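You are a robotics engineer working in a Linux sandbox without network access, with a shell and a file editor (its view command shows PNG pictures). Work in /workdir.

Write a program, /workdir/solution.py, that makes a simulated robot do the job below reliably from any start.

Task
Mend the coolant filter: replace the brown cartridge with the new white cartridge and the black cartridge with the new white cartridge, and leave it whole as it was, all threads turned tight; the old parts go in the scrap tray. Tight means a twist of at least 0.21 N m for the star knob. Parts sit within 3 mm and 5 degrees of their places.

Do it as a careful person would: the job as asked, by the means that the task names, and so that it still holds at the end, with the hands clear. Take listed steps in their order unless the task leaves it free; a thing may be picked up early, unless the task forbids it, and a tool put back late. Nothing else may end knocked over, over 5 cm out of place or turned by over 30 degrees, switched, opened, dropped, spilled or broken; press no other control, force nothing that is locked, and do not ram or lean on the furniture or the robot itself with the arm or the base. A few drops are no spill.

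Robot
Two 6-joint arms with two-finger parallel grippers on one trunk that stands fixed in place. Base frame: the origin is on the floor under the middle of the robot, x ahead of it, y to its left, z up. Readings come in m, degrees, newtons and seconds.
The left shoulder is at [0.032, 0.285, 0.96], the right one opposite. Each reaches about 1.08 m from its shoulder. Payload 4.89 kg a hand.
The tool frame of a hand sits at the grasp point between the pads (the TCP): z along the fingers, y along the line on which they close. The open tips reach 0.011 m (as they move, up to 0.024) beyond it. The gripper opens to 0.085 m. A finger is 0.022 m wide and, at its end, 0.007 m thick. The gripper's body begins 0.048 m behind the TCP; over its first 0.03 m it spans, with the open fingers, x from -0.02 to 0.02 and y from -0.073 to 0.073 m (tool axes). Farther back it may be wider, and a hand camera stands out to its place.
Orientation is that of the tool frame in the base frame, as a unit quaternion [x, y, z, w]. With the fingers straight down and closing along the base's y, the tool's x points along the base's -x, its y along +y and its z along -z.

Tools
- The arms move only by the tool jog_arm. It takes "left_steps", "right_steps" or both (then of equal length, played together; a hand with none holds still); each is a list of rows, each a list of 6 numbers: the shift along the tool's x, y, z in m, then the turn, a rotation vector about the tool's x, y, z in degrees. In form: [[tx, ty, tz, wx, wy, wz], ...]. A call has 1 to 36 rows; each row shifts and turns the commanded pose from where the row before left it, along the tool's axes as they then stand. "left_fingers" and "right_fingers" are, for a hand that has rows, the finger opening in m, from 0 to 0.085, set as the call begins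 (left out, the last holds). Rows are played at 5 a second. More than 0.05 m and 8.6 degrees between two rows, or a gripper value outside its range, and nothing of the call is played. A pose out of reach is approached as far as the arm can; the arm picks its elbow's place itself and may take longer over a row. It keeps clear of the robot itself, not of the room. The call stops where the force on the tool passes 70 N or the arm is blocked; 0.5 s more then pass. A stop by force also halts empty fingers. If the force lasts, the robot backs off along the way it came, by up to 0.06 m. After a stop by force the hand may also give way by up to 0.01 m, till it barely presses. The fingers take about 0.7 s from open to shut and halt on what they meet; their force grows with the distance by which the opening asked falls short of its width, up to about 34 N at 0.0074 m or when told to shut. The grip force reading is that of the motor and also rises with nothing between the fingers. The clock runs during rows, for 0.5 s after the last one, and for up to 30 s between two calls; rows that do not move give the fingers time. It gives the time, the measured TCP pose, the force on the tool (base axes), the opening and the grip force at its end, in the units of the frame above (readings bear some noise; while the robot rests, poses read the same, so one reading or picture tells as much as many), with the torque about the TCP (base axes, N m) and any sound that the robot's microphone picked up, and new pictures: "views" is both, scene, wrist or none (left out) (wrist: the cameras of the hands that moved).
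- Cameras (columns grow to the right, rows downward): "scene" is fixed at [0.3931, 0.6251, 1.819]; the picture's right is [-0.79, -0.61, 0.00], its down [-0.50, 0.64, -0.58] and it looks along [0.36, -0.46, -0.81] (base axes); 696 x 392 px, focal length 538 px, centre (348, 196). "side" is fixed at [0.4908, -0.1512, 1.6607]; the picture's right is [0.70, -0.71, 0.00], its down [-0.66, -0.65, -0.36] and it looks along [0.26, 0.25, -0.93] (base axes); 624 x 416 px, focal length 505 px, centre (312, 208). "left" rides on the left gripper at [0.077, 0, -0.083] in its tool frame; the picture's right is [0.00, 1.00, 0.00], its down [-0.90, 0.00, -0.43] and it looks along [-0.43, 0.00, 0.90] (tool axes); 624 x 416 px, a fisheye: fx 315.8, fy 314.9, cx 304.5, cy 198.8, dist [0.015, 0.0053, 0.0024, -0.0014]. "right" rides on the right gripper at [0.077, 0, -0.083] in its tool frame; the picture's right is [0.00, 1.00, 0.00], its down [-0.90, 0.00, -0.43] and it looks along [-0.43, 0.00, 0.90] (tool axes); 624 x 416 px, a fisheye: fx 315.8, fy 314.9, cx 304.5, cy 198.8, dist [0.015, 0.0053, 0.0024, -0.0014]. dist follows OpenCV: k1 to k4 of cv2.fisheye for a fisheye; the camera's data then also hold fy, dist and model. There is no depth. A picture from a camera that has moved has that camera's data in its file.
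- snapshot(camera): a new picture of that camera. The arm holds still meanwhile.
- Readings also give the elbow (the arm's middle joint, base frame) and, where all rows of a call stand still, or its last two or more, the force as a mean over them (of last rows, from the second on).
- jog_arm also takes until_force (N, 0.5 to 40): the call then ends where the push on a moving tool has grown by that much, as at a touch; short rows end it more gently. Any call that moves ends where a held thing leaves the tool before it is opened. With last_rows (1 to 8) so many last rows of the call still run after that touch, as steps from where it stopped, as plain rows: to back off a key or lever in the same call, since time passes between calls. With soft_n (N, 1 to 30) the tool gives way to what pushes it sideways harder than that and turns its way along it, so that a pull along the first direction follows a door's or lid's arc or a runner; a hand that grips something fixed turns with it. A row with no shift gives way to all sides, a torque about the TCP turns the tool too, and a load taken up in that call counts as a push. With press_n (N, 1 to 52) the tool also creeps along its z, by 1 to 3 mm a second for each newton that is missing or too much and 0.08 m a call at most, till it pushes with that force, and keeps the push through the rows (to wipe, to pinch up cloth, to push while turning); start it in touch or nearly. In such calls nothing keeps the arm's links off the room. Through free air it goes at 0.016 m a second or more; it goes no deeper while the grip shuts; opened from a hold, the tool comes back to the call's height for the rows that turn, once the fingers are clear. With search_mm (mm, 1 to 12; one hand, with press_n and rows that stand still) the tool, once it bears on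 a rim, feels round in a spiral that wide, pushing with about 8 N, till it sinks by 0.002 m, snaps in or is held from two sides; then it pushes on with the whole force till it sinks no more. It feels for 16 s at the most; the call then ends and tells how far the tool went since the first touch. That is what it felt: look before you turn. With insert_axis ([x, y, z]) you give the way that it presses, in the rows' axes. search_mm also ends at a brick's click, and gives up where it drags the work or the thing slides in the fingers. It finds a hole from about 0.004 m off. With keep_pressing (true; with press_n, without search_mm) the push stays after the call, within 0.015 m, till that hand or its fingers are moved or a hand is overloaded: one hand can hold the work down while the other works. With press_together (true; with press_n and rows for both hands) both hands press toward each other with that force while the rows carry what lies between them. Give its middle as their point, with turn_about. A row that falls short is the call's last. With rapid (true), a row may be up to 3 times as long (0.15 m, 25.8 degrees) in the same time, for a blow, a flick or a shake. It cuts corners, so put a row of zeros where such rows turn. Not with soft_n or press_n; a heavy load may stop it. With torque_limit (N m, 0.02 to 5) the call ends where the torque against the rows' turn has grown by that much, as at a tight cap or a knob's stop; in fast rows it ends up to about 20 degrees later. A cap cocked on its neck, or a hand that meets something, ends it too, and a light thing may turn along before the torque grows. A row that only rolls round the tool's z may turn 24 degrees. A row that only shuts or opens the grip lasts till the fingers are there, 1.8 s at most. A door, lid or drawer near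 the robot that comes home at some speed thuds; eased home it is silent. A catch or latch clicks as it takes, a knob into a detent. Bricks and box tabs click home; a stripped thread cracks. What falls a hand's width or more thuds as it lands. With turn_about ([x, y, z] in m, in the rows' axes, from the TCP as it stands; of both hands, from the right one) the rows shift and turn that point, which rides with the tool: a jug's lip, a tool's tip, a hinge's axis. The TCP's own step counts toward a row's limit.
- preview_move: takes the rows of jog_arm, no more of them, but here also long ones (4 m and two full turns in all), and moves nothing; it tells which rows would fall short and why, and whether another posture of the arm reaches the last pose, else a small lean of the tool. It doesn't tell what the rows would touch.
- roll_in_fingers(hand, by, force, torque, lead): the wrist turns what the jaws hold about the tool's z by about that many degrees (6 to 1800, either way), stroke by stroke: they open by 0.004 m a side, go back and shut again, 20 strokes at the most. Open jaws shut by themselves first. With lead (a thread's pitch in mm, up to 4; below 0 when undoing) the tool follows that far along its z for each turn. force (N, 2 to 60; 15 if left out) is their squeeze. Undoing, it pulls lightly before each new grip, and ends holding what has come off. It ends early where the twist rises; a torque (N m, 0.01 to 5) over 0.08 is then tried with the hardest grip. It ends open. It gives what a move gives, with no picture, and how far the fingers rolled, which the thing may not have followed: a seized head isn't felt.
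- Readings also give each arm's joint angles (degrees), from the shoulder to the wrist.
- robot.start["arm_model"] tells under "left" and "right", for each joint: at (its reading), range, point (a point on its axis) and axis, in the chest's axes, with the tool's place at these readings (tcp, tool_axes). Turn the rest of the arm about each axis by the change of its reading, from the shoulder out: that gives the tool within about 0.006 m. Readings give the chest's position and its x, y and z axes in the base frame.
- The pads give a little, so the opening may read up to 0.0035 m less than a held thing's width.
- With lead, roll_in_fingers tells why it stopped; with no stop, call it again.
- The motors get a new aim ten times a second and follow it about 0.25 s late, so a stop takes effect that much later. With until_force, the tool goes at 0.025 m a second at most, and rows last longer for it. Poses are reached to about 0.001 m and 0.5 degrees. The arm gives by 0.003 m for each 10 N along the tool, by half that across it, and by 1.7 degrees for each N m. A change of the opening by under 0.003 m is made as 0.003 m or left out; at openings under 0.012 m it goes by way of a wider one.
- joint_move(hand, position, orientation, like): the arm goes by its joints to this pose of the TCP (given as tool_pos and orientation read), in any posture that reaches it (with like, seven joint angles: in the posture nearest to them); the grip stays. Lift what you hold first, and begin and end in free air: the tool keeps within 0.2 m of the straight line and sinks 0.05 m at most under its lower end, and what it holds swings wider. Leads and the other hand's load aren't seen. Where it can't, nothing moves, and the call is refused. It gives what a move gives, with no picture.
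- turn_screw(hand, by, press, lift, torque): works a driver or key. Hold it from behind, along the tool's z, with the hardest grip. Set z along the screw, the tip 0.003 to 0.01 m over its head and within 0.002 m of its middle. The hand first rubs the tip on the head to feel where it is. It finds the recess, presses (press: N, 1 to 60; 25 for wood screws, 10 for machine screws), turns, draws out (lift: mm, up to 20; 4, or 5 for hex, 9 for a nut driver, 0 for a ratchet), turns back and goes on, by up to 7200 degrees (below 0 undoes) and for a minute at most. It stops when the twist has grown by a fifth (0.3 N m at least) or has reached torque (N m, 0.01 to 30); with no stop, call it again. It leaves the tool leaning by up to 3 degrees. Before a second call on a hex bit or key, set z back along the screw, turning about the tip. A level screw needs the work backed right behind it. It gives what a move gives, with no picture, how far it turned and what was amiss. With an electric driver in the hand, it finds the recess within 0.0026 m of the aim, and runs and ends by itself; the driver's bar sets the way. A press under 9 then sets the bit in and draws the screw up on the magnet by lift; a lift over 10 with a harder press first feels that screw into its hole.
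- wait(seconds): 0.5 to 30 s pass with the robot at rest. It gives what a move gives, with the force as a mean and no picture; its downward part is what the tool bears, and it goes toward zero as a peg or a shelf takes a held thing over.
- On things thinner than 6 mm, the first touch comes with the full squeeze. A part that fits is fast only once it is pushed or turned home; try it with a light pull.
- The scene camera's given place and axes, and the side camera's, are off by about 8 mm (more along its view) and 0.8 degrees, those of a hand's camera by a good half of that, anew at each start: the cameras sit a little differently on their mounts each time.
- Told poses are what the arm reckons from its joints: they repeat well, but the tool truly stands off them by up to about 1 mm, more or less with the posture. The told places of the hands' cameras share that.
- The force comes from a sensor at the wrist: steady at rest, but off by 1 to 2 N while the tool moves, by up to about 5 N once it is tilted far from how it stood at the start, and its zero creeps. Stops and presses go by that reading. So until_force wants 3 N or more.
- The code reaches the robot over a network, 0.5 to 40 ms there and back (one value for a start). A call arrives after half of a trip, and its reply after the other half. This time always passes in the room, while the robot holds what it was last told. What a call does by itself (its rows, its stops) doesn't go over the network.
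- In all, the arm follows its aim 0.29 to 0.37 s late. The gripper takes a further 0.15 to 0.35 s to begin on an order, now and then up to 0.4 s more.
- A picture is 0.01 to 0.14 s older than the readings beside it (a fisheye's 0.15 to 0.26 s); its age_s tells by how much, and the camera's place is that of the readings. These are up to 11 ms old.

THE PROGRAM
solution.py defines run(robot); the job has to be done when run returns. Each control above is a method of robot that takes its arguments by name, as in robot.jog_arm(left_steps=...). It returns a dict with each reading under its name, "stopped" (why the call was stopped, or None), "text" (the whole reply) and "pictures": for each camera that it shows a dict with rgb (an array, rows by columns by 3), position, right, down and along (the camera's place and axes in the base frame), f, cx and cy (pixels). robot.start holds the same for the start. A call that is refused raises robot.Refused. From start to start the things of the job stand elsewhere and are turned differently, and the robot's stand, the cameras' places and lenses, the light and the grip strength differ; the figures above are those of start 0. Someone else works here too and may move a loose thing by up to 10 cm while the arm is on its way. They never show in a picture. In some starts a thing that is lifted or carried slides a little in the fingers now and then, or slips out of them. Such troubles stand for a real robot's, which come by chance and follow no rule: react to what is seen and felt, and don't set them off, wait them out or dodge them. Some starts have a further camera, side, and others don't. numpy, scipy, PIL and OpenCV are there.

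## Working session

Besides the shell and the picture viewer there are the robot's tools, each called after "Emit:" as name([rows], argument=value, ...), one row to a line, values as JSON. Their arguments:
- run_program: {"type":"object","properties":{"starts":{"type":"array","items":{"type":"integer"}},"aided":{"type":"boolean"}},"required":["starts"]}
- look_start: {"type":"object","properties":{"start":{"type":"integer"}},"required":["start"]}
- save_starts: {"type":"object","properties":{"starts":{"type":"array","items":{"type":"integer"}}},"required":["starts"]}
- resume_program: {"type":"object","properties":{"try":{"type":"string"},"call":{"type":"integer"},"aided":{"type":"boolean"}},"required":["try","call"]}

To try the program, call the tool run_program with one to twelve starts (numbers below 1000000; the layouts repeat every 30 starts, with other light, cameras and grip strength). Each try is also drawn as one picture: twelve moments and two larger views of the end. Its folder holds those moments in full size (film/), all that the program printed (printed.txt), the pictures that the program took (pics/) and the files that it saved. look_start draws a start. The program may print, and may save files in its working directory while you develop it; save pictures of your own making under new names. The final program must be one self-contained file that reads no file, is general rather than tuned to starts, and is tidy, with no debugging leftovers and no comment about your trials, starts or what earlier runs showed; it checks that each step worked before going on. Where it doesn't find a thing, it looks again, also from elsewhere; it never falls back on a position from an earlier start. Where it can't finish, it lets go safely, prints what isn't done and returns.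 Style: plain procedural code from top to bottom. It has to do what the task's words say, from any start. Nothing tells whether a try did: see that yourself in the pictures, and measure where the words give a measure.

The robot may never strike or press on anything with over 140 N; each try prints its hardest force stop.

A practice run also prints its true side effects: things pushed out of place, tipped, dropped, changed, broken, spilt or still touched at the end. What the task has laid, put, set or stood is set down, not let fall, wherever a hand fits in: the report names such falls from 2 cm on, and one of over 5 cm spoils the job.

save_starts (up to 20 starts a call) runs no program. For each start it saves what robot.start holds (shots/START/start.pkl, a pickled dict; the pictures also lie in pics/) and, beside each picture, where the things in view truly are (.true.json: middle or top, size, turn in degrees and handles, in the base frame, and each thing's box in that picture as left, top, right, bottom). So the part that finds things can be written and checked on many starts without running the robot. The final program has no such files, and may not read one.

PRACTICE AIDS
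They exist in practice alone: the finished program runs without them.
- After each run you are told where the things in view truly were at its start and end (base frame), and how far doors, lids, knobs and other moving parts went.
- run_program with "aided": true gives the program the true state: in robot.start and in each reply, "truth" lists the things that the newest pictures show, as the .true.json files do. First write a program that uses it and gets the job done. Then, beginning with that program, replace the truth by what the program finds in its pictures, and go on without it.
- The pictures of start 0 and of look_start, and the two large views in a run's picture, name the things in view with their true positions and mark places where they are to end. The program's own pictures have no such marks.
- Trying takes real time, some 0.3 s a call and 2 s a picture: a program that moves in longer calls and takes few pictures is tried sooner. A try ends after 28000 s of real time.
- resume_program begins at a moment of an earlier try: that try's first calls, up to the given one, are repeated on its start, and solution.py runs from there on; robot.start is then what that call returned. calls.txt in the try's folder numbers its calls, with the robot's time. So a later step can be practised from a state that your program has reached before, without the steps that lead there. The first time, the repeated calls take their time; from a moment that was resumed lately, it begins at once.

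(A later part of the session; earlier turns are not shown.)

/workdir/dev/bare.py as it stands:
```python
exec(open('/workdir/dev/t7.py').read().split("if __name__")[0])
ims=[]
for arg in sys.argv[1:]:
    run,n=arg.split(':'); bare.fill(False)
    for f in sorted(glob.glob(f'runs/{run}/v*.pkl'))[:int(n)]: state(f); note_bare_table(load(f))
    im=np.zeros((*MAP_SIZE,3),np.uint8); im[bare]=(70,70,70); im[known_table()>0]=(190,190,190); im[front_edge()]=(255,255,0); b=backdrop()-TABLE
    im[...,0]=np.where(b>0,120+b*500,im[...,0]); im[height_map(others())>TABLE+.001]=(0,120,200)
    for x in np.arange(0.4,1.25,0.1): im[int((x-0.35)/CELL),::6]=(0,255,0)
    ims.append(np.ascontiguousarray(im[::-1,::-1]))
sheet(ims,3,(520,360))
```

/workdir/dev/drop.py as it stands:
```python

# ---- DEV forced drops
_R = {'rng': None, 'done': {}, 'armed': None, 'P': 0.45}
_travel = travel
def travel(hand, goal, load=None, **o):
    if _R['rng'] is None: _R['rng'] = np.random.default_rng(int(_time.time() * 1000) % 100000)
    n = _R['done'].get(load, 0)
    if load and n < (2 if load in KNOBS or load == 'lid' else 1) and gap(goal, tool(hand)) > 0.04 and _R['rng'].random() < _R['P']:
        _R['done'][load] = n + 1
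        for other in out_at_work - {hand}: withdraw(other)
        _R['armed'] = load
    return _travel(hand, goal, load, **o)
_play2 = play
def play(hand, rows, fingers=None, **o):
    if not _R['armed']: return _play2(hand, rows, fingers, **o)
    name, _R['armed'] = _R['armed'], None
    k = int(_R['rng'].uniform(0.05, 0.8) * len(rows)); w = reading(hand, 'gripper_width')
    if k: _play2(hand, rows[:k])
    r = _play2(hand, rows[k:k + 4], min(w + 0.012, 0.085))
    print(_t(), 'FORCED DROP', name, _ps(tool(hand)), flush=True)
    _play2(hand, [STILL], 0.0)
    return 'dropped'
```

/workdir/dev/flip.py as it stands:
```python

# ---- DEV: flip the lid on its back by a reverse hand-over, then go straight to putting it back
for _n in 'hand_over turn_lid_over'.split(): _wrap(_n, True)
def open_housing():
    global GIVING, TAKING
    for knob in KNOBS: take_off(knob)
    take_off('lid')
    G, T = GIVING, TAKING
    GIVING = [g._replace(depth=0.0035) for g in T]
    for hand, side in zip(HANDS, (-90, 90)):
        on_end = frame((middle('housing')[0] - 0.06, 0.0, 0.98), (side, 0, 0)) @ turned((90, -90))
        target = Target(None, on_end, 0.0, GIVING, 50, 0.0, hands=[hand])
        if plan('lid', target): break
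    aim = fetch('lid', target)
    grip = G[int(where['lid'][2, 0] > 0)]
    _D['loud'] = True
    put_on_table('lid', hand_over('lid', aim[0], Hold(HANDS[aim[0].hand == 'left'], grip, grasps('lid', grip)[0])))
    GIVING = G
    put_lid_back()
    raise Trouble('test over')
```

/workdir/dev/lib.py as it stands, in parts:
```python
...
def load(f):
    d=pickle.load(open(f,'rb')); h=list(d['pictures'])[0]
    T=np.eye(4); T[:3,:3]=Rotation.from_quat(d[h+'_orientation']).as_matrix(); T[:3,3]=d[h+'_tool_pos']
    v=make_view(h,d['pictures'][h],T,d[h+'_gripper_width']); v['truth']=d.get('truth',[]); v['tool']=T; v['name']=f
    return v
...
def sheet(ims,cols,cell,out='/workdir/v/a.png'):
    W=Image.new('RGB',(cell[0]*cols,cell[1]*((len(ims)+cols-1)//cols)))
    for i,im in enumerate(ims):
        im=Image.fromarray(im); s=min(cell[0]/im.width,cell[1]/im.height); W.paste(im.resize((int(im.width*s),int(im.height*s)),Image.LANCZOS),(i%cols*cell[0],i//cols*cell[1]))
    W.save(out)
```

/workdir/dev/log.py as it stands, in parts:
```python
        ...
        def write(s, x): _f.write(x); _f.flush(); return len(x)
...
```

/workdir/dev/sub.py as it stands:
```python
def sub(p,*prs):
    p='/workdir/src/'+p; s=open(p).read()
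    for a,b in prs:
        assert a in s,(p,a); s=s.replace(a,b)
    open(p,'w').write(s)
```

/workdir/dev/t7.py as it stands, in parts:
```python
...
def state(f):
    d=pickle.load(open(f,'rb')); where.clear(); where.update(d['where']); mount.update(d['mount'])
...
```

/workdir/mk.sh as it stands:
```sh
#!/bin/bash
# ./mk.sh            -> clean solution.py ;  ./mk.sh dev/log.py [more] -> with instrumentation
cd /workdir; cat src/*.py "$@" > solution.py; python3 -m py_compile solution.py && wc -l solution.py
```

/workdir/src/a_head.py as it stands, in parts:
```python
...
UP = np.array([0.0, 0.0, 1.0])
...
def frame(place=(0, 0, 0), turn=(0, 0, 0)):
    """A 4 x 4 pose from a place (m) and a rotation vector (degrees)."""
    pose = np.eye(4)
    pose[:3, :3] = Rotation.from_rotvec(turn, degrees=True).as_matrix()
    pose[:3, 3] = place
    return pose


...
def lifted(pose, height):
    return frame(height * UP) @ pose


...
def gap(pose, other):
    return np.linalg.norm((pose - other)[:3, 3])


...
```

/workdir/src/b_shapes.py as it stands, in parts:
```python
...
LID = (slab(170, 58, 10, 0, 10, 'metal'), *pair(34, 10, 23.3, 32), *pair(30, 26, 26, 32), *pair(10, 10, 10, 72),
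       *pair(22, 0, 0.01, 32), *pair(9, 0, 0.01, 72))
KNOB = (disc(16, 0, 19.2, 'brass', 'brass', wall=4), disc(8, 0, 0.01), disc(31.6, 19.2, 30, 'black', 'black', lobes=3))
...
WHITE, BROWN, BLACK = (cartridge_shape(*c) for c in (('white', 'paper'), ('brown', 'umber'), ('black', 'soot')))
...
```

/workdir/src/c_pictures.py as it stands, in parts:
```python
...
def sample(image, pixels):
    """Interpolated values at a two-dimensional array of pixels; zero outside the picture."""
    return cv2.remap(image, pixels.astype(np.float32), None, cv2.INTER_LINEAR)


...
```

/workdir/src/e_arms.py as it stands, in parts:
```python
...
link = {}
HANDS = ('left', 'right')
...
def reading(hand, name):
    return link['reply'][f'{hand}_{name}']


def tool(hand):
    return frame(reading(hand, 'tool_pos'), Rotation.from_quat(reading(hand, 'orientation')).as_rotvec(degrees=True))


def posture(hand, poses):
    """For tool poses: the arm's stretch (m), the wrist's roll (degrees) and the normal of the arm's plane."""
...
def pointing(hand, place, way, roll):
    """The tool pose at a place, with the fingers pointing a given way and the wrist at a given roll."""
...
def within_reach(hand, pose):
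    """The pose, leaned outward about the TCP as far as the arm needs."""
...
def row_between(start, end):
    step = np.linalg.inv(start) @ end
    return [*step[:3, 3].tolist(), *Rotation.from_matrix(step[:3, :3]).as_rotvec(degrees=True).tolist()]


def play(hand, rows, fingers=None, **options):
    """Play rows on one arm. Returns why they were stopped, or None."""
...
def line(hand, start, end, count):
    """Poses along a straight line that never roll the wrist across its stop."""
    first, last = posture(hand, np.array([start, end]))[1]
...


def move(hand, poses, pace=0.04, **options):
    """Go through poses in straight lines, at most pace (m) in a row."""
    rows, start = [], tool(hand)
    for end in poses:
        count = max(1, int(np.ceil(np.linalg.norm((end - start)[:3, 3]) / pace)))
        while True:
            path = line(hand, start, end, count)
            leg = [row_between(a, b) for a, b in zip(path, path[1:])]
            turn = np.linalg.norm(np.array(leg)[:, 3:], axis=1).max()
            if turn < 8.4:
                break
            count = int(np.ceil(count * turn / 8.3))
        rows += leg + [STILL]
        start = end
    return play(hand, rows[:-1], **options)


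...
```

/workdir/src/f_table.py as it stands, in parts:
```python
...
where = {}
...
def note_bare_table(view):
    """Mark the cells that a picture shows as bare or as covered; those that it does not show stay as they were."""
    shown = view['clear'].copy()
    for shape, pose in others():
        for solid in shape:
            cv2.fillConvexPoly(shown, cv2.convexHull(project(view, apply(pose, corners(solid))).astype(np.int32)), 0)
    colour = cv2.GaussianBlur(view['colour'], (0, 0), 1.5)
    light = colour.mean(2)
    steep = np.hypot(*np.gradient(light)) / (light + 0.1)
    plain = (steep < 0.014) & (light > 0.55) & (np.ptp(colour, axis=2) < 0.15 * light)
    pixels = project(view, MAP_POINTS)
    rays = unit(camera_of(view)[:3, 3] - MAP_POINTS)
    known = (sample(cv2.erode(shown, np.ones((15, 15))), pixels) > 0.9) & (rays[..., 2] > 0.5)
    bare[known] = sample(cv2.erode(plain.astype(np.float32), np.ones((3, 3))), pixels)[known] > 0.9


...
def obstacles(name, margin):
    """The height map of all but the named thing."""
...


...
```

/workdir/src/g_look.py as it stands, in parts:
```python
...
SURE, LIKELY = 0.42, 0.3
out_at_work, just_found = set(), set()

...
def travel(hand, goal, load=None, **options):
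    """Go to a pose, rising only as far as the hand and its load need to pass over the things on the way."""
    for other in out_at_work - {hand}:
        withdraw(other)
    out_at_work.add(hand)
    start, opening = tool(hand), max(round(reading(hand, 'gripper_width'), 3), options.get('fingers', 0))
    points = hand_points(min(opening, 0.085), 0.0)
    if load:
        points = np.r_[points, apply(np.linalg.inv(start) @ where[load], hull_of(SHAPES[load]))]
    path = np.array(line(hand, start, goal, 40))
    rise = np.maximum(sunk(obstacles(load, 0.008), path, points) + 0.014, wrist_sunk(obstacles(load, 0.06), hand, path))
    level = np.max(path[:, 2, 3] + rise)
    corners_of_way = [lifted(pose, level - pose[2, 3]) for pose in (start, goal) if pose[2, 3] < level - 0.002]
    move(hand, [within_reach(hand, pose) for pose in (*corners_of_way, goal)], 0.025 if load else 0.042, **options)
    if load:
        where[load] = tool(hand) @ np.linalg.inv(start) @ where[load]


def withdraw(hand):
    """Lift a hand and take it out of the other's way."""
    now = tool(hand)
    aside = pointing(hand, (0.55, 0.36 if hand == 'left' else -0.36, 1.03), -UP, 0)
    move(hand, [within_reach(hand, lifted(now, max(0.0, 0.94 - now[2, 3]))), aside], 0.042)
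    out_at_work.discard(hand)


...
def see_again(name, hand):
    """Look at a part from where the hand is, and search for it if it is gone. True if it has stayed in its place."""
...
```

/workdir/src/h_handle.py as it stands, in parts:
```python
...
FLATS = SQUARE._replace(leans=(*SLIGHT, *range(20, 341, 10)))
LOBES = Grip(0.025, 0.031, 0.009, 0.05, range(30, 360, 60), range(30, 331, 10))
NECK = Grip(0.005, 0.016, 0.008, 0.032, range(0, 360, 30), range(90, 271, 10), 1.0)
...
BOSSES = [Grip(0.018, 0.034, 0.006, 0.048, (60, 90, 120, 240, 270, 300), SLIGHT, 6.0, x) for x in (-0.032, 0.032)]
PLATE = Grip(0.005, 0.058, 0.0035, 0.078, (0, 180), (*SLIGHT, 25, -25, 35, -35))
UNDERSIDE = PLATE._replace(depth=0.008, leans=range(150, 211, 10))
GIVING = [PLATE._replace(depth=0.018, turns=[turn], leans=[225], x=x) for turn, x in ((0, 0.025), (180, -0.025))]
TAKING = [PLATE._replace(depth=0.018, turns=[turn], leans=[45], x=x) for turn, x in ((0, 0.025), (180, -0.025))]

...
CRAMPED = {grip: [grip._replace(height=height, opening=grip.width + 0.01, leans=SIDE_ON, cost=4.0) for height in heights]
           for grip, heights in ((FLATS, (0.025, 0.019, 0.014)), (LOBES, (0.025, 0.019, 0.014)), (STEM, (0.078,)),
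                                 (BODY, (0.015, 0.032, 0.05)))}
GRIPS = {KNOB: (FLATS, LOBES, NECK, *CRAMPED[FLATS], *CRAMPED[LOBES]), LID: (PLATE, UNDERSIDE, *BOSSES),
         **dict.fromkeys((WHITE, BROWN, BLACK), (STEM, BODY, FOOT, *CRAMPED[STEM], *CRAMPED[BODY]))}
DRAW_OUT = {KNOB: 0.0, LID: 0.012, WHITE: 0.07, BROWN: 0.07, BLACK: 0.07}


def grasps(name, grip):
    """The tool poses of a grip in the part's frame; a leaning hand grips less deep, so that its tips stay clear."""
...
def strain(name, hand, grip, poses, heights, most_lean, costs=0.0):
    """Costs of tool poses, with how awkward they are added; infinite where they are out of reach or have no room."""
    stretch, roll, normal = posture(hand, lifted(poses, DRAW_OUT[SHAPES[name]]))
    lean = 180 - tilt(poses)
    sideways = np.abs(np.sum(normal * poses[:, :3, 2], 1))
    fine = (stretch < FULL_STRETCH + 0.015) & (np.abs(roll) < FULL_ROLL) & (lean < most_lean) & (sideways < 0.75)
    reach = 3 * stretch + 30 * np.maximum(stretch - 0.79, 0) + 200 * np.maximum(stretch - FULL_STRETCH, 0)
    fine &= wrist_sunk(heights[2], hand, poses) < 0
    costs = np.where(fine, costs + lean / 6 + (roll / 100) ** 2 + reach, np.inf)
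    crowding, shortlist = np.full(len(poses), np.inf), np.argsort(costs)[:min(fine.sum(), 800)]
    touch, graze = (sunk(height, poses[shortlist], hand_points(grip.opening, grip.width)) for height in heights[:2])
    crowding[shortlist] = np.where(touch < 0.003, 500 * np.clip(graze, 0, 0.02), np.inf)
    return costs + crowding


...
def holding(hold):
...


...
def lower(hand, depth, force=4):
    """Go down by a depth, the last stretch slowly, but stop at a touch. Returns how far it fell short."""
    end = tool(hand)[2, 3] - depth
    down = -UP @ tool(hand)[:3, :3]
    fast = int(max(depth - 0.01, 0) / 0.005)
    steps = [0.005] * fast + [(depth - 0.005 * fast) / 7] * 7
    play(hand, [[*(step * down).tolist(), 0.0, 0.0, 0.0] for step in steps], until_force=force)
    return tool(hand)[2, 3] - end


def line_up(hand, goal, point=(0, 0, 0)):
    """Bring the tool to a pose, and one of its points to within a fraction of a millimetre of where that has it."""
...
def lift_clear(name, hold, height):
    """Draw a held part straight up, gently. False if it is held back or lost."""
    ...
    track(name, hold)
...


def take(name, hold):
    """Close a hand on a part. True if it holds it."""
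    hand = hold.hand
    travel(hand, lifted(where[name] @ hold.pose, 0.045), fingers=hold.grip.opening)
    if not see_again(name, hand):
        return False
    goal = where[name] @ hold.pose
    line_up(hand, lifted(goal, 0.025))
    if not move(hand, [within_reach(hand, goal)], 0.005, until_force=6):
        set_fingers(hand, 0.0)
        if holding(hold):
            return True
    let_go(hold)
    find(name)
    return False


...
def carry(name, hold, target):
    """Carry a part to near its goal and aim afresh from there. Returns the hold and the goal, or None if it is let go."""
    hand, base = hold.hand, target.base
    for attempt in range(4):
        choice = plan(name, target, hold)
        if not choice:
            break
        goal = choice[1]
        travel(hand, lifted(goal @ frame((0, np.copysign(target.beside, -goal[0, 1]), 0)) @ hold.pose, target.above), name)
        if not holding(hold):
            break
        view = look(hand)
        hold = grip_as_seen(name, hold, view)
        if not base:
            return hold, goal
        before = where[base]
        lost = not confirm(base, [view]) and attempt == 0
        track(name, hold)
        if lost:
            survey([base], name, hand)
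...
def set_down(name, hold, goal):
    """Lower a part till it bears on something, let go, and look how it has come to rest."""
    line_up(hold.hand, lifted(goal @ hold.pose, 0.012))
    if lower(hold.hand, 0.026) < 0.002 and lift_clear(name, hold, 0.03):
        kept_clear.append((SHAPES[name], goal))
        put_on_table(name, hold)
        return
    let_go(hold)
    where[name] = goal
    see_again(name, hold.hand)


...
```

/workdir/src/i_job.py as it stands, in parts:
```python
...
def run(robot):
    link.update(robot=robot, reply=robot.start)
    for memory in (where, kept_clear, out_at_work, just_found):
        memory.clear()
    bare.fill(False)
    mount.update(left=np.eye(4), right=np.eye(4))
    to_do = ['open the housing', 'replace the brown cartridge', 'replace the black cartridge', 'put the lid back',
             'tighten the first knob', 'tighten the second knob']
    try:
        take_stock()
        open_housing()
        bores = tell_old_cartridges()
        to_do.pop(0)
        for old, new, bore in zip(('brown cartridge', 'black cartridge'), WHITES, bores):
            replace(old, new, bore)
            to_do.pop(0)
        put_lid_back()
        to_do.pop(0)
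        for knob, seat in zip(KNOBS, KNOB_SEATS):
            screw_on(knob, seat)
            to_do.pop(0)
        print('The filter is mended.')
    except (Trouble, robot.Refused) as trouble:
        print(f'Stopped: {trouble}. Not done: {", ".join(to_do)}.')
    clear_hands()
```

```bash
cd /workdir; cat dev/t7.py | head -20; cat > dev/bare2.py <<'E'
exec(open('/workdir/dev/t7.py').read().split("if __name__")[0])
ims=[]
for f in sys.argv[1:]:
    state(f); v=load(f)
    colour = cv2.GaussianBlur(v['colour'], (0, 0), 1.5); light = colour.mean(2)
    steep = np.hypot(*np.gradient(light)) / (light + 0.1)
    im=v['rgb'].copy(); m=im.copy()
    m[steep>=0.014]=(255,0,0); m[light<=0.55]=(0,0,255); m[np.ptp(colour,axis=2)>=0.15*light]=(0,255,0)
    ims+= [im,m]
sheet(ims,4,(390,260))
E
python3 dev/bare2.py runs/023_start35/v00{1,2,3,5,7,8}.pkl
```

```text
exec(open('/workdir/dev/lib.py').read())
def state(f):
    d=pickle.load(open(f,'rb')); where.clear(); where.update(d['where']); mount.update(d['mount'])
def tpose(t,shape,flip=0):
    p=frame(turn=(t['yaw']+flip)*UP)@frame(turn=(0,t['tilt'],0)); p[:3,3]=np.array(t['centre'])-p[:3,:3]@middle_of(shape); return p
if __name__=='__main__':
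  ims=[]
  for run,ids,name in (('016_start1',(21,22,23),'brown cartridge'),('016_start14',None,'black cartridge')):
    if ids is None:
        import re; L=open(f'runs/{run}/log.txt').read(); ids=[int(x) for x in re.search(r'> find black.*?\(v(\d+),v(\d+),v(\d+)\)',L,re.S).groups()]
    fs=[f'runs/{run}/v{i:03d}.pkl' for i in ids]; state(fs[0]); V=[load(f) for f in fs]
    t=[t for v in V for t in v['truth'] if name in t['name'] and 'centre' in t][0]; print(t)
    for v in V:
        ims.append(draw(v,[(TRAY,where['tray'])],3,15))
  sheet(ims,3,(520,400))
```

View /workdir/v/a.png

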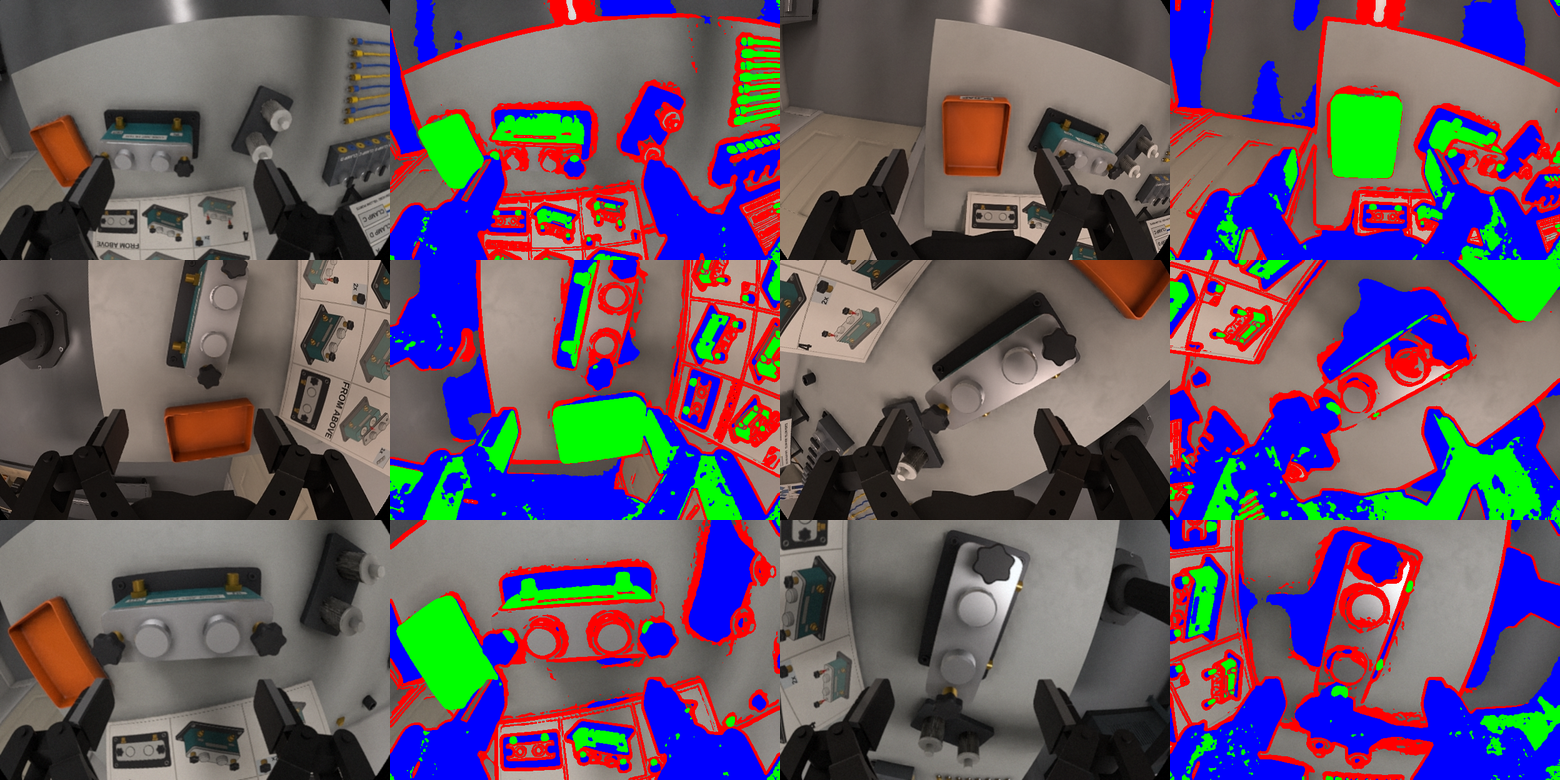

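```bash
cd /workdir; cat > /tmp/e.py <<'E'
exec(open('dev/sub.py').read())
sub('f_table.py',
('''    """Mark the cells that a picture shows as bare or as covered; those that it does not show stay as they were."""''',
 '''    """Mark the cells that a picture shows as bare or as covered; those hidden or in shadow stay as they were."""'''),
('''    plain = (steep < 0.014) & (light > 0.55) & (np.ptp(colour, axis=2) < 0.15 * light)
''','''    grey = np.ptp(colour, axis=2) < 0.15 * light
    plain = grey & (steep < 0.014) & (light > 0.55)
    shadow = cv2.dilate(np.uint8(grey & (steep < 0.03) & (light < 0.7) & ~plain), np.ones((3, 3)))
    shown = cv2.erode(shown, np.ones((15, 15))) * (1 - shadow)
'''),
('''sample(cv2.erode(shown, np.ones((15, 15))), pixels) > 0.9''','''sample(shown, pixels) > 0.9'''))
sub('h_handle.py',("TAKING = [PLATE._replace(depth=0.018,","TAKING = [PLATE._replace(depth=0.0055,"))
E
python3 /tmp/e.py; python3 dev/bare.py 023_start35:9 023_start35:22 023_start42:20 021_start33:12 021_start53:30 021_start59:40
```

```text
(no output)
```

View /workdir/v/a.png

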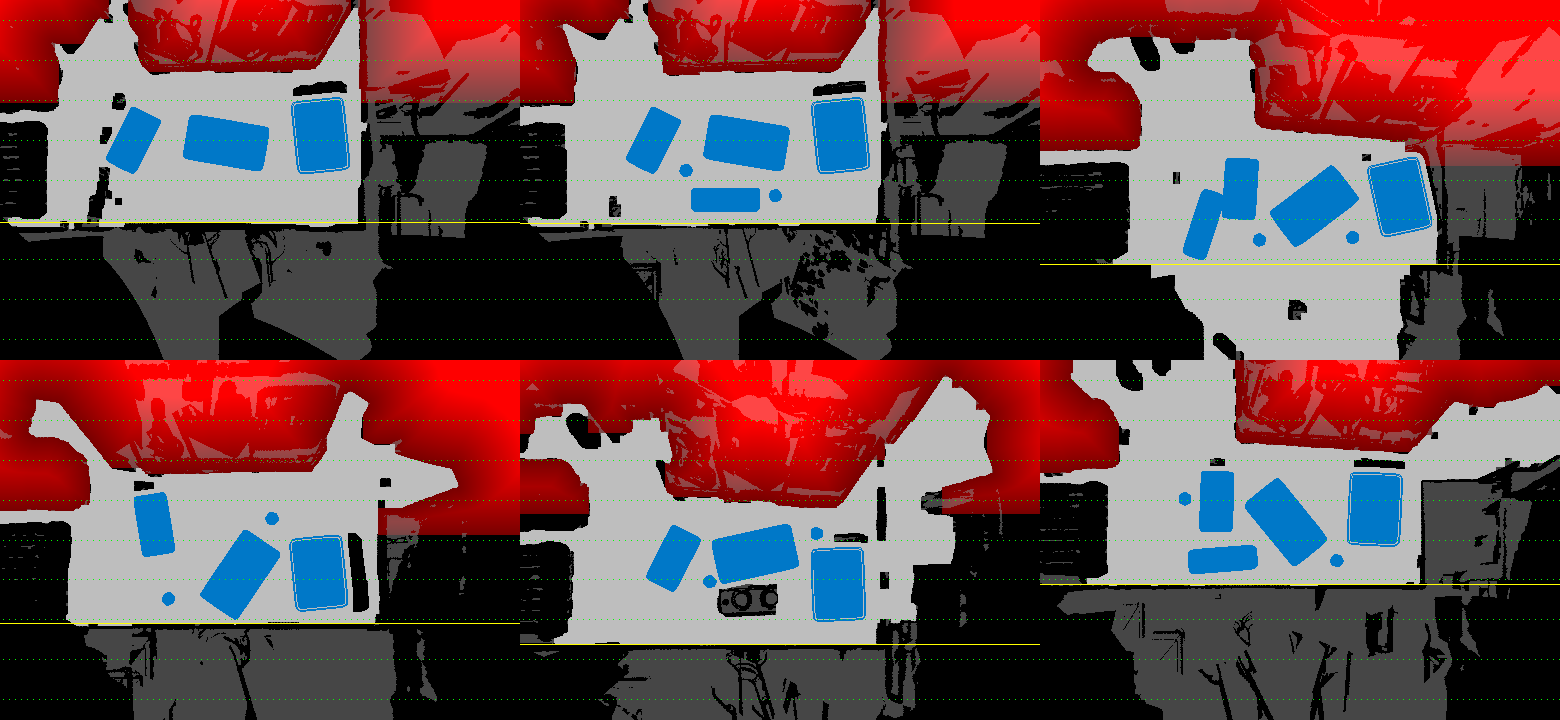

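```bash
cd /workdir; tail -22 runs/023_start42/log.txt | cut -c1-200; cat > /tmp/t.py <<'E'
exec(open('/workdir/dev/t7.py').read().split("if __name__")[0])
fs=sorted(glob.glob('runs/023_start42/v*.pkl'))
for f in fs: state(f); note_bare_table(load(f))
v=load(fs[-1]); print([ (t['name'],t['centre'],t['yaw'],t['tilt']) for t in v['truth'] if 'centre' in t and ('lid' in t['name'] or 'stand' in t['name'])])
print(where['lid'], where['stand'])
H=[obstacles('lid', m) for m in (0.0, 0.004, 0.06)]
for g in (*GRIPS[LID],*GIVING, UNDERSIDE._replace(x=0.03),UNDERSIDE._replace(x=-0.03)):
    print(g.width,g.x,g.leans[0],[np.isfinite(strain('lid',h,g,where['lid']@grasps('lid',g),H,52)).sum() for h in HANDS])
E
python3 /tmp/t.py
```

```text
 433.9 c199 ...  best_fit lid <633150> = (0.6927,[0.7174 0.1973 0.7652 y-151.5 t180.0])  q 0.69 0.40 0.19 0.29 cpu15.9
 433.9 c199 ... > inspect lid [0.7174 0.1973 0.7522]
 452.2 c200 .... l 4 {} [0.7129 0.1677 0.8795 y82.5 t179.8] F [-0.4, 0.4, 1.0] Tz 0.02 w 0.0851 
 453.0 c201 .... l 1 {'views': 'wrist'} [0.7131 0.1675 0.8784 y82.5 t179.9] F [-0.5, 0.6, 0.3] Tz 0.02 w 0.0851 
 456.1 c202 .... l 11 {} [0.7474 0.1934 0.8800 y172.5 t179.9] F [-0.7, 0.5, 0.3] Tz 0.01 w 0.0851 
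 456.9 c203 .... l 1 {'views': 'wrist'} [0.7474 0.1933 0.8802 y172.3 t179.8] F [-0.6, 0.6, 0.6] Tz 0.01 w 0.0851 
 460.0 c204 .... l 11 {} [0.7209 0.2275 0.8794 y-97.5 t179.8] F [0.0, -0.3, 0.5] Tz 0.01 w 0.0851 
 460.8 c205 .... l 1 {'views': 'wrist'} [0.7209 0.2273 0.8793 y-97.5 t179.8] F [-0.1, -0.1, 0.5] Tz 0.01 w 0.0851 
 460.8 c205 ....  best_fit lid <76860> = (0.6488,[0.7165 0.1971 0.7663 y-151.6 t180.0])  q 0.65 0.38 0.21 0.37 cpu4.4
 460.8 c205 ....  best_fit lid <209088> = (0.6987,[0.7166 0.1977 0.7667 y28.0 t176.4])  q 0.70 0.40 0.37 0.27 cpu7.4
 460.8 c205 ... < inspect = (0.6488,[0.7165 0.1971 0.7663 y-151.6 t180.0])  q 0.70 0.40 0.37 0.27 cpu15.7
 460.8 c205  > fit lid [0.0000 0.0000 0.0820 y0.0 t0.0] T:housing:1 0.0240
 460.8 c205 . > turn_lid_over
 460.8 c205 ..  plan lid T:None:2 = None  q cpu0.2
 460.8 c205 ..  plan lid T:None:2 = None  q cpu0.2
 460.8 c205 ..  plan lid T:None:2 = None  q cpu0.2
 460.8 c205 .. > put_on_table lid
 460.8 c205 ...  plan lid T:None:2020 = None  q cpu0.2
 460.8 c205 ...  plan lid T:None:2019 = None  q cpu0.2
Stopped: there is no way to take the lid to a free place. Not done: open the housing, replace the brown cartridge, replace the black cartridge, put the lid back, tighten the first knob, tighten the se
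 483.2 c206  l 13 {} [0.5502 0.3594 1.0298 y-171.1 t179.7] F [-0.1, 0.3, 0.5] Tz 0.0 w 0.0851 
 484.4 c207  r 3 {} [0.5500 -0.3601 1.0297 y170.8 t179.7] F [0.2, 0.4, 0.0] Tz 0.0 w 0.0785 
[('filter lid', [0.717, 0.199, 0.755], -152.0, 176), ('cartridge stand', [0.779, 0.147, 0.749], -93.0, 0)]Traceback (most recent call last):
  File "/tmp/t.py", line 5, in <module>
    print(where['lid'], where['stand'])
          ~~~~~^^^^^^^
KeyError: 'lid'
```

```bash
cd /workdir; sed -i "s/^print(where\['lid'\].*/where['lid']=frame((0.7165,0.1971,0.7663),-151.6*UP)@frame(turn=(0,180,0))/" /tmp/t.py; python3 /tmp/t.py; cat src/b_shapes.py | sed -n 1,60p
```

```text
[('filter lid', [0.717, 0.199, 0.755], -152.0, 176), ('cartridge stand', [0.779, 0.147, 0.749], -93.0, 0)]
0.058 0.0 0 [np.int64(0), np.int64(0)]
0.058 0.0 150 [np.int64(0), np.int64(0)]
0.034 -0.032 0 [np.int64(0), np.int64(0)]
0.034 0.032 0 [np.int64(0), np.int64(0)]
0.058 0.025 225 [np.int64(0), np.int64(0)]
0.058 -0.025 225 [np.int64(0), np.int64(0)]
0.058 0.03 150 [np.int64(0), np.int64(0)]
0.058 -0.03 150 [np.int64(0), np.int64(0)]
# ---------------------------------------------------------------- shapes of the parts

Solid = namedtuple('Solid', 'x half_x half_y corner low high lobes wall ends side')


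def slab(length, width, corner, low, high, ends=None, side=None, x=0.0, lobes=0.0, wall=0.0):
    """An upright prism with rounded corners, given in mm, with the colours of its ends and of its side."""
    return Solid(*(v / 1000 for v in (x, length / 2, width / 2, corner, low, high, lobes, wall)), ends, side)


def disc(diameter, low, high, ends=None, side=None, **more):
    return slab(diameter, diameter, diameter / 2, low, high, ends, side, **more)


def pair(diameter, low, high, x):
    return disc(diameter, low, high, x=-x), disc(diameter, low, high, x=x)


def cartridge_shape(cap, pleats):
    return disc(42, 0, 4.5, cap), disc(41.2, 4.5, 59.5, side=pleats), disc(42, 59.5, 63.5, cap), disc(15.7, 63.5, 82, cap)


def mounted(shape, seat):
    """A shape as it stands on a seat of a larger thing."""
    return tuple(s._replace(x=s.x + seat[0, 3], low=s.low + seat[2, 3], high=s.high + seat[2, 3]) for s in shape)


HOUSING = (slab(200.3, 110.2, 8, 0, 10, 'black'), slab(170, 58, 10, 10, 82, 'teal', 'teal'),
           *pair(8, 82, 106, 72), *pair(50, 82, 82, 32))
LID = (slab(170, 58, 10, 0, 10, 'metal'), *pair(34, 10, 23.3, 32), *pair(30, 26, 26, 32), *pair(10, 10, 10, 72),
       *pair(22, 0, 0.01, 32), *pair(9, 0, 0.01, 72))
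KNOB = (disc(16, 0, 19.2, 'brass', 'brass', wall=4), disc(8, 0, 0.01), disc(31.6, 19.2, 30, 'black', 'black', lobes=3))
STAND = (slab(149.5, 80, 6, 0, 17.5, 'black'),)
TRAY = (slab(166, 116, 6, 6, 6, 'orange'), slab(175.5, 125.5, 10, 0, 38, side='orange', wall=4),
        slab(180, 130, 12.5, 35.5, 35.5, wall=3))
WHITE, BROWN, BLACK = (cartridge_shape(*c) for c in (('white', 'paper'), ('brown', 'umber'), ('black', 'soot')))

LID_SEAT = frame((0, 0, 0.082))
KNOB_SEATS = [frame((x, 0, 0.092)) for x in (-0.072, 0.072)]
BORES = [frame((x, 0, 0.018)) for x in (-0.032, 0.032)]
SOCKETS = [frame((x, 0, 0.007)) for x in (-0.038, 0.038)]
TRAY_FLOOR, BORE_DEPTH, STUD_HEIGHT, THREAD_LENGTH, PITCH = 0.006, 0.064, 0.024, 0.007, 0.00125


@lru_cache(None)
def rim(solid):
    """Evenly spaced points round a solid, and their outward normals."""
    angle = np.linspace(0, 2 * np.pi, 400, endpoint=False) + np.pi / 400
    way = np.c_[np.cos(angle), np.sin(angle)]
    radius = solid.corner - solid.lobes * np.sin(3 * angle) ** 2
    ring = way * radius[:, None] + np.sign(way) * [solid.half_x - solid.corner, solid.half_y - solid.corner]
    ring = np.r_[ring, ring[:1]] + [solid.x, 0]
    run = np.r_[0, np.cumsum(np.linalg.norm(np.diff(ring, axis=0), axis=1))]
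    count = 60 if solid.lobes else int(np.clip(run[-1] / 0.003, 24, 130))
    points = np.c_[[np.interp(np.arange(count) * run[-1] / count, run, ring[:, k]) for k in (0, 1)]].T
    along = unit(np.roll(points, -1, 0) - np.roll(points, 1, 0))
    return np.c_[points, np.zeros(count)], np.c_[along[:, 1], -along[:, 0], np.zeros(count)]


def corners(solid):
```

```bash
cd /workdir; cat > dev/exp.py <<'E'

def run(robot):
    link.update(robot=robot, reply=robot.start)
    move('right', [pointing('right', (0.7, -0.1, 1.0), -UP, 0)])
    for park in ((0.55, 0.36, 1.03), (0.42, 0.52, 1.05), (0.3, 0.6, 1.1)):
        move('left', [pointing('left', park, -UP, 0)])
        print('PARK', park, tool('left')[:3, 3].round(3), reading('left', 'joint angles'))
        for x in (0.62, 0.8):
            for way in ((0, 0, -1), (0, 1, -1), (0, -1, -1)):
                res = []
                for y in (0.1, 0.15, 0.2, 0.25, 0.3, 0.35):
                    goal = pointing('right', (x, y, 0.85), np.array(way, float), 0)
                    path = line('right', tool('right'), goal, 12)
                    r = robot.preview_move(right_steps=[row_between(a, b) for a, b in zip(path, path[1:])])
                    t = r['text']
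                    res.append((y, round(posture('right', goal)[0], 2), t[:150]))
                bad = [r for r in res if r[2] != res[0][2]]
                print(x, way, res[0][2][:40], '|', bad[:1])
E
./mk.sh dev/exp.py
```

```text
1559 solution.py
```

Emit:
run_program(starts=[42], aided=true)

```text
start 42: the program ran to its end; ended at 9 s after 112 calls; force stops 0; side effects: none; picture: runs/024_start42/film.png
truly, at the start (base frame, m): filter housing middle [0.733, -0.035, 0.793], turned -53.0 degrees; white cartridge middle [0.74, 0.151, 0.788], turned -94.0 degrees; white cartridge middle [0.815, 0.146, 0.788], turned -94.0 degrees; filter lid middle [0.733, -0.035, 0.835], turned -53.0 degrees; star knob middle [0.69, 0.023, 0.848], turned -53.0 degrees; star knob middle [0.776, -0.093, 0.848], turned -53.0 degrees; scrap tray top [0.756, -0.251, 0.746], turned -77.0 degrees; scrap tray middle [0.756, -0.251, 0.759], turned -77.0 degrees; blue hose plug middle [0.628, 0.46, 0.747], turned 170.0 degrees; yellow hose plug middle [0.656, 0.46, 0.747], turned 170.0 degrees; blue hose plug middle [0.684, 0.46, 0.747], turned 170.0 degrees; yellow hose plug middle [0.712, 0.46, 0.747], turned 170.0 degrees; blue hose plug middle [0.74, 0.46, 0.747], turned 170.0 degrees; yellow hose plug middle [0.768, 0.46, 0.747], turned 170.0 degrees; cartridge stand middle [0.777, 0.148, 0.749], turned -94.0 degrees; blue hose plug middle [0.796, 0.46, 0.747], turned 170.0 degrees
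truly, at the end (base frame, m): filter housing middle [0.733, -0.035, 0.793], turned -53.0 degrees; white cartridge middle [0.74, 0.151, 0.788], turned -94.0 degrees; white cartridge middle [0.815, 0.146, 0.788], turned -94.0 degrees; filter lid middle [0.733, -0.035, 0.835], turned -53.0 degrees; star knob middle [0.69, 0.023, 0.848], turned -53.0 degrees; star knob middle [0.776, -0.093, 0.848], turned -53.0 degrees; scrap tray top [0.756, -0.251, 0.746], turned -77.0 degrees; scrap tray middle [0.756, -0.251, 0.759], turned -77.0 degrees; coolant filter leaflet middle [1.02, -0.119, 0.873], turned -95.0 degrees; cartridge stand middle [0.777, 0.148, 0.749], turned -94.0 degrees
PARK (0.42, 0.52, 1.05) [0.421 0.521 1.049] [-36.8, -18.5, 0.0, 119.0, 100.2, 89.6, -0.5]
0.62 (0, 0, -1) every row is in reach | [(0.35, np.float64(0.85), 'right hand would fall short: row 11, 12 (row 11: joint 3 at its end (1 is at the shoulder); short by 0.016 m and 1.0 degrees; no clear posture reaches')]
0.62 (0, 1, -1) every row is in reach | []
0.62 (0, -1, -1) every row is in reach | [(0.15, np.float64(0.85), 'right hand would fall short: row 11, 12 (row 11: joint 3 at its end (1 is at the shoulder); short by 0.004 m and 1.0 degrees; no clear posture reaches')]
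0.8 (0, 0, -1) every row is in reach | [(0.15, np.float64(0.83), 'right hand would fall short: row 12 (row 12: joint 3 at its end (1 is at the shoulder); short by 0.023 m and 1.0 degrees; no clear posture reaches the')]
0.8 (0, 1, -1) every row is in reach | [(0.3, np.float64(0.82), 'right hand would fall short: row 12 (row 12: joint 3 at its end (1 is at the shoulder); short by 0.004 m and 0.0 degrees; no clear posture reaches the')]
0.8 (0, -1, -1) right hand would fall short: row 8, 9, 1 | [(0.15, np.float64(0.96), 'right hand would fall short: row 8, 9, 10, 11, 12 (row 8: joint 3 at its end (1 is at the shoulder); short by 0.026 m and 5.0 degrees; no clear postur')]
PARK (0.3, 0.6, 1.1) [0.3 0.6 1.1] [-63.4, -31.8, 0.0, 118.8, 87.1, 89.9, -0.1]
0.62 (0, 0, -1) every row is in reach | [(0.35, np.float64(0.85), 'right hand would fall short: row 11, 12 (row 11: joint 3 at its end (1 is at the shoulder); short by 0.016 m and 1.0 degrees; no clear posture reaches')]
0.62 (0, 1, -1) every row is in reach | []
0.62 (0, -1, -1) every row is in reach | [(0.15, np.float64(0.85), 'right hand would fall short: row 11, 12 (row 11: joint 3 at its end (1 is at the shoulder); short by 0.004 m and 1.0 degrees; no clear posture reaches')]
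0.8 (0, 0, -1) every row is in reach | [(0.15, np.float64(0.83), 'right hand would fall short: row 12 (row 12: joint 3 at its end (1 is at the shoulder); short by 0.023 m and 1.0 degrees; no clear posture reaches the')]
0.8 (0, 1, -1) every row is in reach | [(0.3, np.float64(0.82), 'right hand would fall short: row 12 (row 12: joint 3 at its end (1 is at the shoulder); short by 0.004 m and 0.0 degrees; no clear posture reaches the')]
0.8 (0, -1, -1) right hand would fall short: row 8, 9, 1 | [(0.15, np.float64(0.96), 'right hand would fall short: row 8, 9, 10, 11, 12 (row 8: joint 3 at its end (1 is at the shoulder); short by 0.027 m and 5.0 degrees; no clear postur')]
```

```bash
cd /workdir; head -7 runs/024_start42/printed.txt | cut -c1-260
```

```text
PARK (0.55, 0.36, 1.03) [0.55 0.36 1.03] [-8.7, 0.0, 0.0, 106.8, 106.8, 90.2, 0.3]
0.62 (0, 0, -1) every row is in reach | [(0.3, np.float64(0.81), 'right hand would fall short: row 12 (row 12: the arm would meet the other arm; short by 0.02 m and 1.0 degrees; no clear posture reaches the last pose')]
0.62 (0, 1, -1) every row is in reach | []
0.62 (0, -1, -1) every row is in reach | [(0.15, np.float64(0.85), 'right hand would fall short: row 11, 12 (row 11: the arm is stretched; short by 0.007 m and 1.0 degrees; no clear posture reaches the last pose from h')]
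0.8 (0, 0, -1) every row is in reach | [(0.15, np.float64(0.83), 'right hand would fall short: row 12 (row 12: joint 3 at its end (1 is at the shoulder); short by 0.023 m and 1.0 degrees; no clear posture reaches the')]
0.8 (0, 1, -1) every row is in reach | [(0.3, np.float64(0.82), 'right hand would fall short: row 12 (row 12: joint 3 at its end (1 is at the shoulder); short by 0.004 m and 0.0 degrees; no clear posture reaches the')]
0.8 (0, -1, -1) right hand would fall short: row 8, 9, 1 | [(0.15, np.float64(0.96), 'right hand would fall short: row 8, 9, 10, 11, 12 (row 8: joint 3 at its end (1 is at the shoulder); short by 0.027 m and 5.0 degrees; no clear postur')]
```

```bash
cd /workdir; cat > /tmp/e.py <<'E'
exec(open('dev/sub.py').read())
sub('e_arms.py',
('''    """Go through poses in straight lines, at most pace (m) in a row."""''',
 '''    """Go through poses in straight lines, at most pace (m) in a row. True if the hand is stopped or falls short."""'''),
('''    return play(hand, rows[:-1], **options)
''','''    return bool(play(hand, rows[:-1], **options)) or gap(tool(hand), start) > 0.012
'''))
sub('g_look.py',
('''out_at_work, just_found = set(), set()''','''out_at_work, just_found, unreached = set(), set(), []'''),
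('''    """Go to a pose, rising only as far as the hand and its load need to pass over the things on the way."""''',
 '''    """Go to a pose, rising as far as the hand and its load need to pass over the things. True if it gets there."""'''),
('''    move(hand, [within_reach(hand, pose) for pose in (*corners_of_way, goal)], 0.025 if load else 0.042, **options)
    if load:
        where[load] = tool(hand) @ np.linalg.inv(start) @ where[load]
''','''    way = [within_reach(hand, pose) for pose in (*corners_of_way, goal)]
    short = move(hand, way, 0.025 if load else 0.042, **options)
    if load:
        where[load] = tool(hand) @ np.linalg.inv(start) @ where[load]
    if gap(tool(hand), goal) > 0.012 and not link['reply']['stopped']:
        unreached.append((hand, goal))
    return not short
'''),
('(0.55, 0.36 if hand == \'left\' else -0.36, 1.03)','(0.45, 0.5 if hand == \'left\' else -0.5, 1.04)'))
sub('h_handle.py',
('''    costs = np.where(fine, costs + lean / 6''','''    for failed in [pose for other, pose in unreached if other == hand]:
        reach += 20 * (np.linalg.norm((poses - failed)[:, :3, 2:], axis=1) < [0.3, 0.08]).all(1)
    costs = np.where(fine, costs + lean / 6'''),
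('''    travel(hand, lifted(where[name] @ hold.pose, 0.045), fingers=hold.grip.opening)
    if not see_again(name, hand):
        return False
''','''    if not (travel(hand, lifted(where[name] @ hold.pose, 0.045), fingers=hold.grip.opening) and see_again(name, hand)):
        return False
'''),
('''        travel(hand, lifted(goal @ frame((0, np.copysign(target.beside, -goal[0, 1]), 0)) @ hold.pose, target.above), name)
        if not holding(hold):
            break
''','''        beside = frame((0, np.copysign(target.beside, -goal[0, 1]), 0))
        arrived = travel(hand, lifted(goal @ beside @ hold.pose, target.above), name)
        if not holding(hold):
            break
        if not arrived:
            continue
'''),
('''    line_up(hold.hand, lifted(goal @ hold.pose, 0.012))
    if lower(hold.hand, 0.026) < 0.002 and lift_clear(name, hold, 0.03):
''','''    line_up(hold.hand, lifted(goal @ hold.pose, 0.012))
    if not lower(hold.hand, 0.026) and lift_clear(name, hold, 0.03):
'''),
('''stop at a touch. Returns how far it fell short."""
    end = tool(hand)[2, 3] - depth
''','''stop at a touch. True if there is one."""
'''),
('''    play(hand, [[*(step * down).tolist(), 0.0, 0.0, 0.0] for step in steps], until_force=force)
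    return tool(hand)[2, 3] - end
''','''    return bool(play(hand, [[*(step * down).tolist(), 0.0, 0.0, 0.0] for step in steps], until_force=force))
'''),
('''GRIPS = {KNOB: (FLATS, LOBES, NECK, *CRAMPED[FLATS], *CRAMPED[LOBES]), LID: (PLATE, UNDERSIDE, *BOSSES),
''','''OFF_CENTRE = [grip._replace(depth=0.0035, opening=0.07, cost=8.0, x=x)
              for grip in (PLATE, UNDERSIDE) for x in (-0.04, 0.0, 0.04)]
GRIPS = {KNOB: (FLATS, LOBES, NECK, *CRAMPED[FLATS], *CRAMPED[LOBES]), LID: (PLATE, UNDERSIDE, *BOSSES, *OFF_CENTRE),
'''))
sub('i_job.py',('(where, kept_clear, out_at_work, just_found)','(where, kept_clear, out_at_work, just_found, unreached)'))
E
python3 /tmp/e.py; grep -n "lower(" src/*.py; python3 /tmp/t.py | tail -14; grep -h " lower " runs/02[01]*/log.txt | awk '{print $(NF-4), $(NF-2)}' | grep "^0.0260" | sort -k2 -n | awk '{printf "%s ", $2}'
```

```text
src/h_handle.py:122:def lower(hand, depth, force=4):
src/h_handle.py:177:        lower(hold.hand, height)
src/h_handle.py:231:    if not lower(hold.hand, 0.026) and lift_clear(name, hold, 0.03):
src/h_handle.py:293:    lower(hand, depth + 0.01, 9)
src/h_handle.py:296:        lower(hand, max(tool(hand)[2, 3] - home[2, 3], 0) + 0.004)
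src/i_job.py:34:            lower(hand, 0.008)
src/i_job.py:202:            lower(hand, tool(hand)[2, 3] - TABLE - 0.02)
0.058 0.0 0 [np.int64(0), np.int64(0)]
0.058 0.0 150 [np.int64(0), np.int64(0)]
0.034 -0.032 0 [np.int64(0), np.int64(0)]
0.034 0.032 0 [np.int64(0), np.int64(0)]
0.058 -0.04 0 [np.int64(0), np.int64(0)]
0.058 0.0 0 [np.int64(0), np.int64(0)]
0.058 0.04 0 [np.int64(0), np.int64(0)]
0.058 -0.04 150 [np.int64(6), np.int64(3)]
0.058 0.0 150 [np.int64(0), np.int64(0)]
0.058 0.04 150 [np.int64(8), np.int64(0)]
0.058 0.025 225 [np.int64(0), np.int64(0)]
0.058 -0.025 225 [np.int64(0), np.int64(0)]
0.058 0.03 150 [np.int64(0), np.int64(0)]
0.058 -0.03 150 [np.int64(0), np.int64(0)]
0.0095 0.0105 0.0105 0.0112 0.0112 0.0112 0.0116 0.0118 0.0119 0.0122 0.0122 0.0123 0.0123 0.0123 0.0124 0.0124 0.0124 0.0124 0.0124 0.0124 0.0125 0.0125 0.0126 0.0126 0.0127 0.0127 0.0127 0.0128 0.0128 0.0128 0.0129 0.0129 0.0130 0.0130 0.0130 0.0131 0.0131 0.0131 0.0131 0.0132 0.0132 0.0133 0.0133 0.0133 0.0133 0.0133 0.0133 0.0133 0.0133 0.0134 0.0135 0.0136 0.0136 0.0137 0.0138 0.0139 0.0139 0.0142 0.0144 0.0144 0.0144 0.0144 0.0145 0.0147 0.0147 0.0150 0.0150 0.0151 0.0153 0.0154 0.0162 0.0168 0.0206 0.0261 0.0275 
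```

```bash
cd /workdir; cat > /tmp/e.py <<'E'
exec(open('dev/sub.py').read())
sub('g_look.py',
('''out_at_work, just_found, unreached = set(), set(), []''','''out_at_work, just_found = set(), set()'''),
('''    if gap(tool(hand), goal) > 0.012 and not link['reply']['stopped']:
        unreached.append((hand, goal))
''',''))
sub('h_handle.py',
('''BROWN: 0.07, BLACK: 0.07}
''','''BROWN: 0.07, BLACK: 0.07}
unreached = []
'''),
('''    if not (travel(hand, lifted(where[name] @ hold.pose, 0.045), fingers=hold.grip.opening) and see_again(name, hand)):
        return False
''','''    if not travel(hand, lifted(where[name] @ hold.pose, 0.045), fingers=hold.grip.opening):
        unreached.append((hand, where[name] @ hold.pose))
        return False
    if not see_again(name, hand):
        return False
'''),
('''        if not arrived:
            continue
''','''        if not arrived:
            unreached.append((hand, goal @ hold.pose))
            continue
'''))
s=open('dev/drop.py').read(); open('dev/drop.py','w').write(s)
E
python3 /tmp/e.py; ./mk.sh dev/log.py dev/flip.py; sed -i "s/    GIVING = \[g._replace(depth=0.0035) for g in T\]/    GIVING = T/" dev/flip.py; ./mk.sh dev/log.py dev/flip.py
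```

```text
1636 solution.py
1636 solution.py
```

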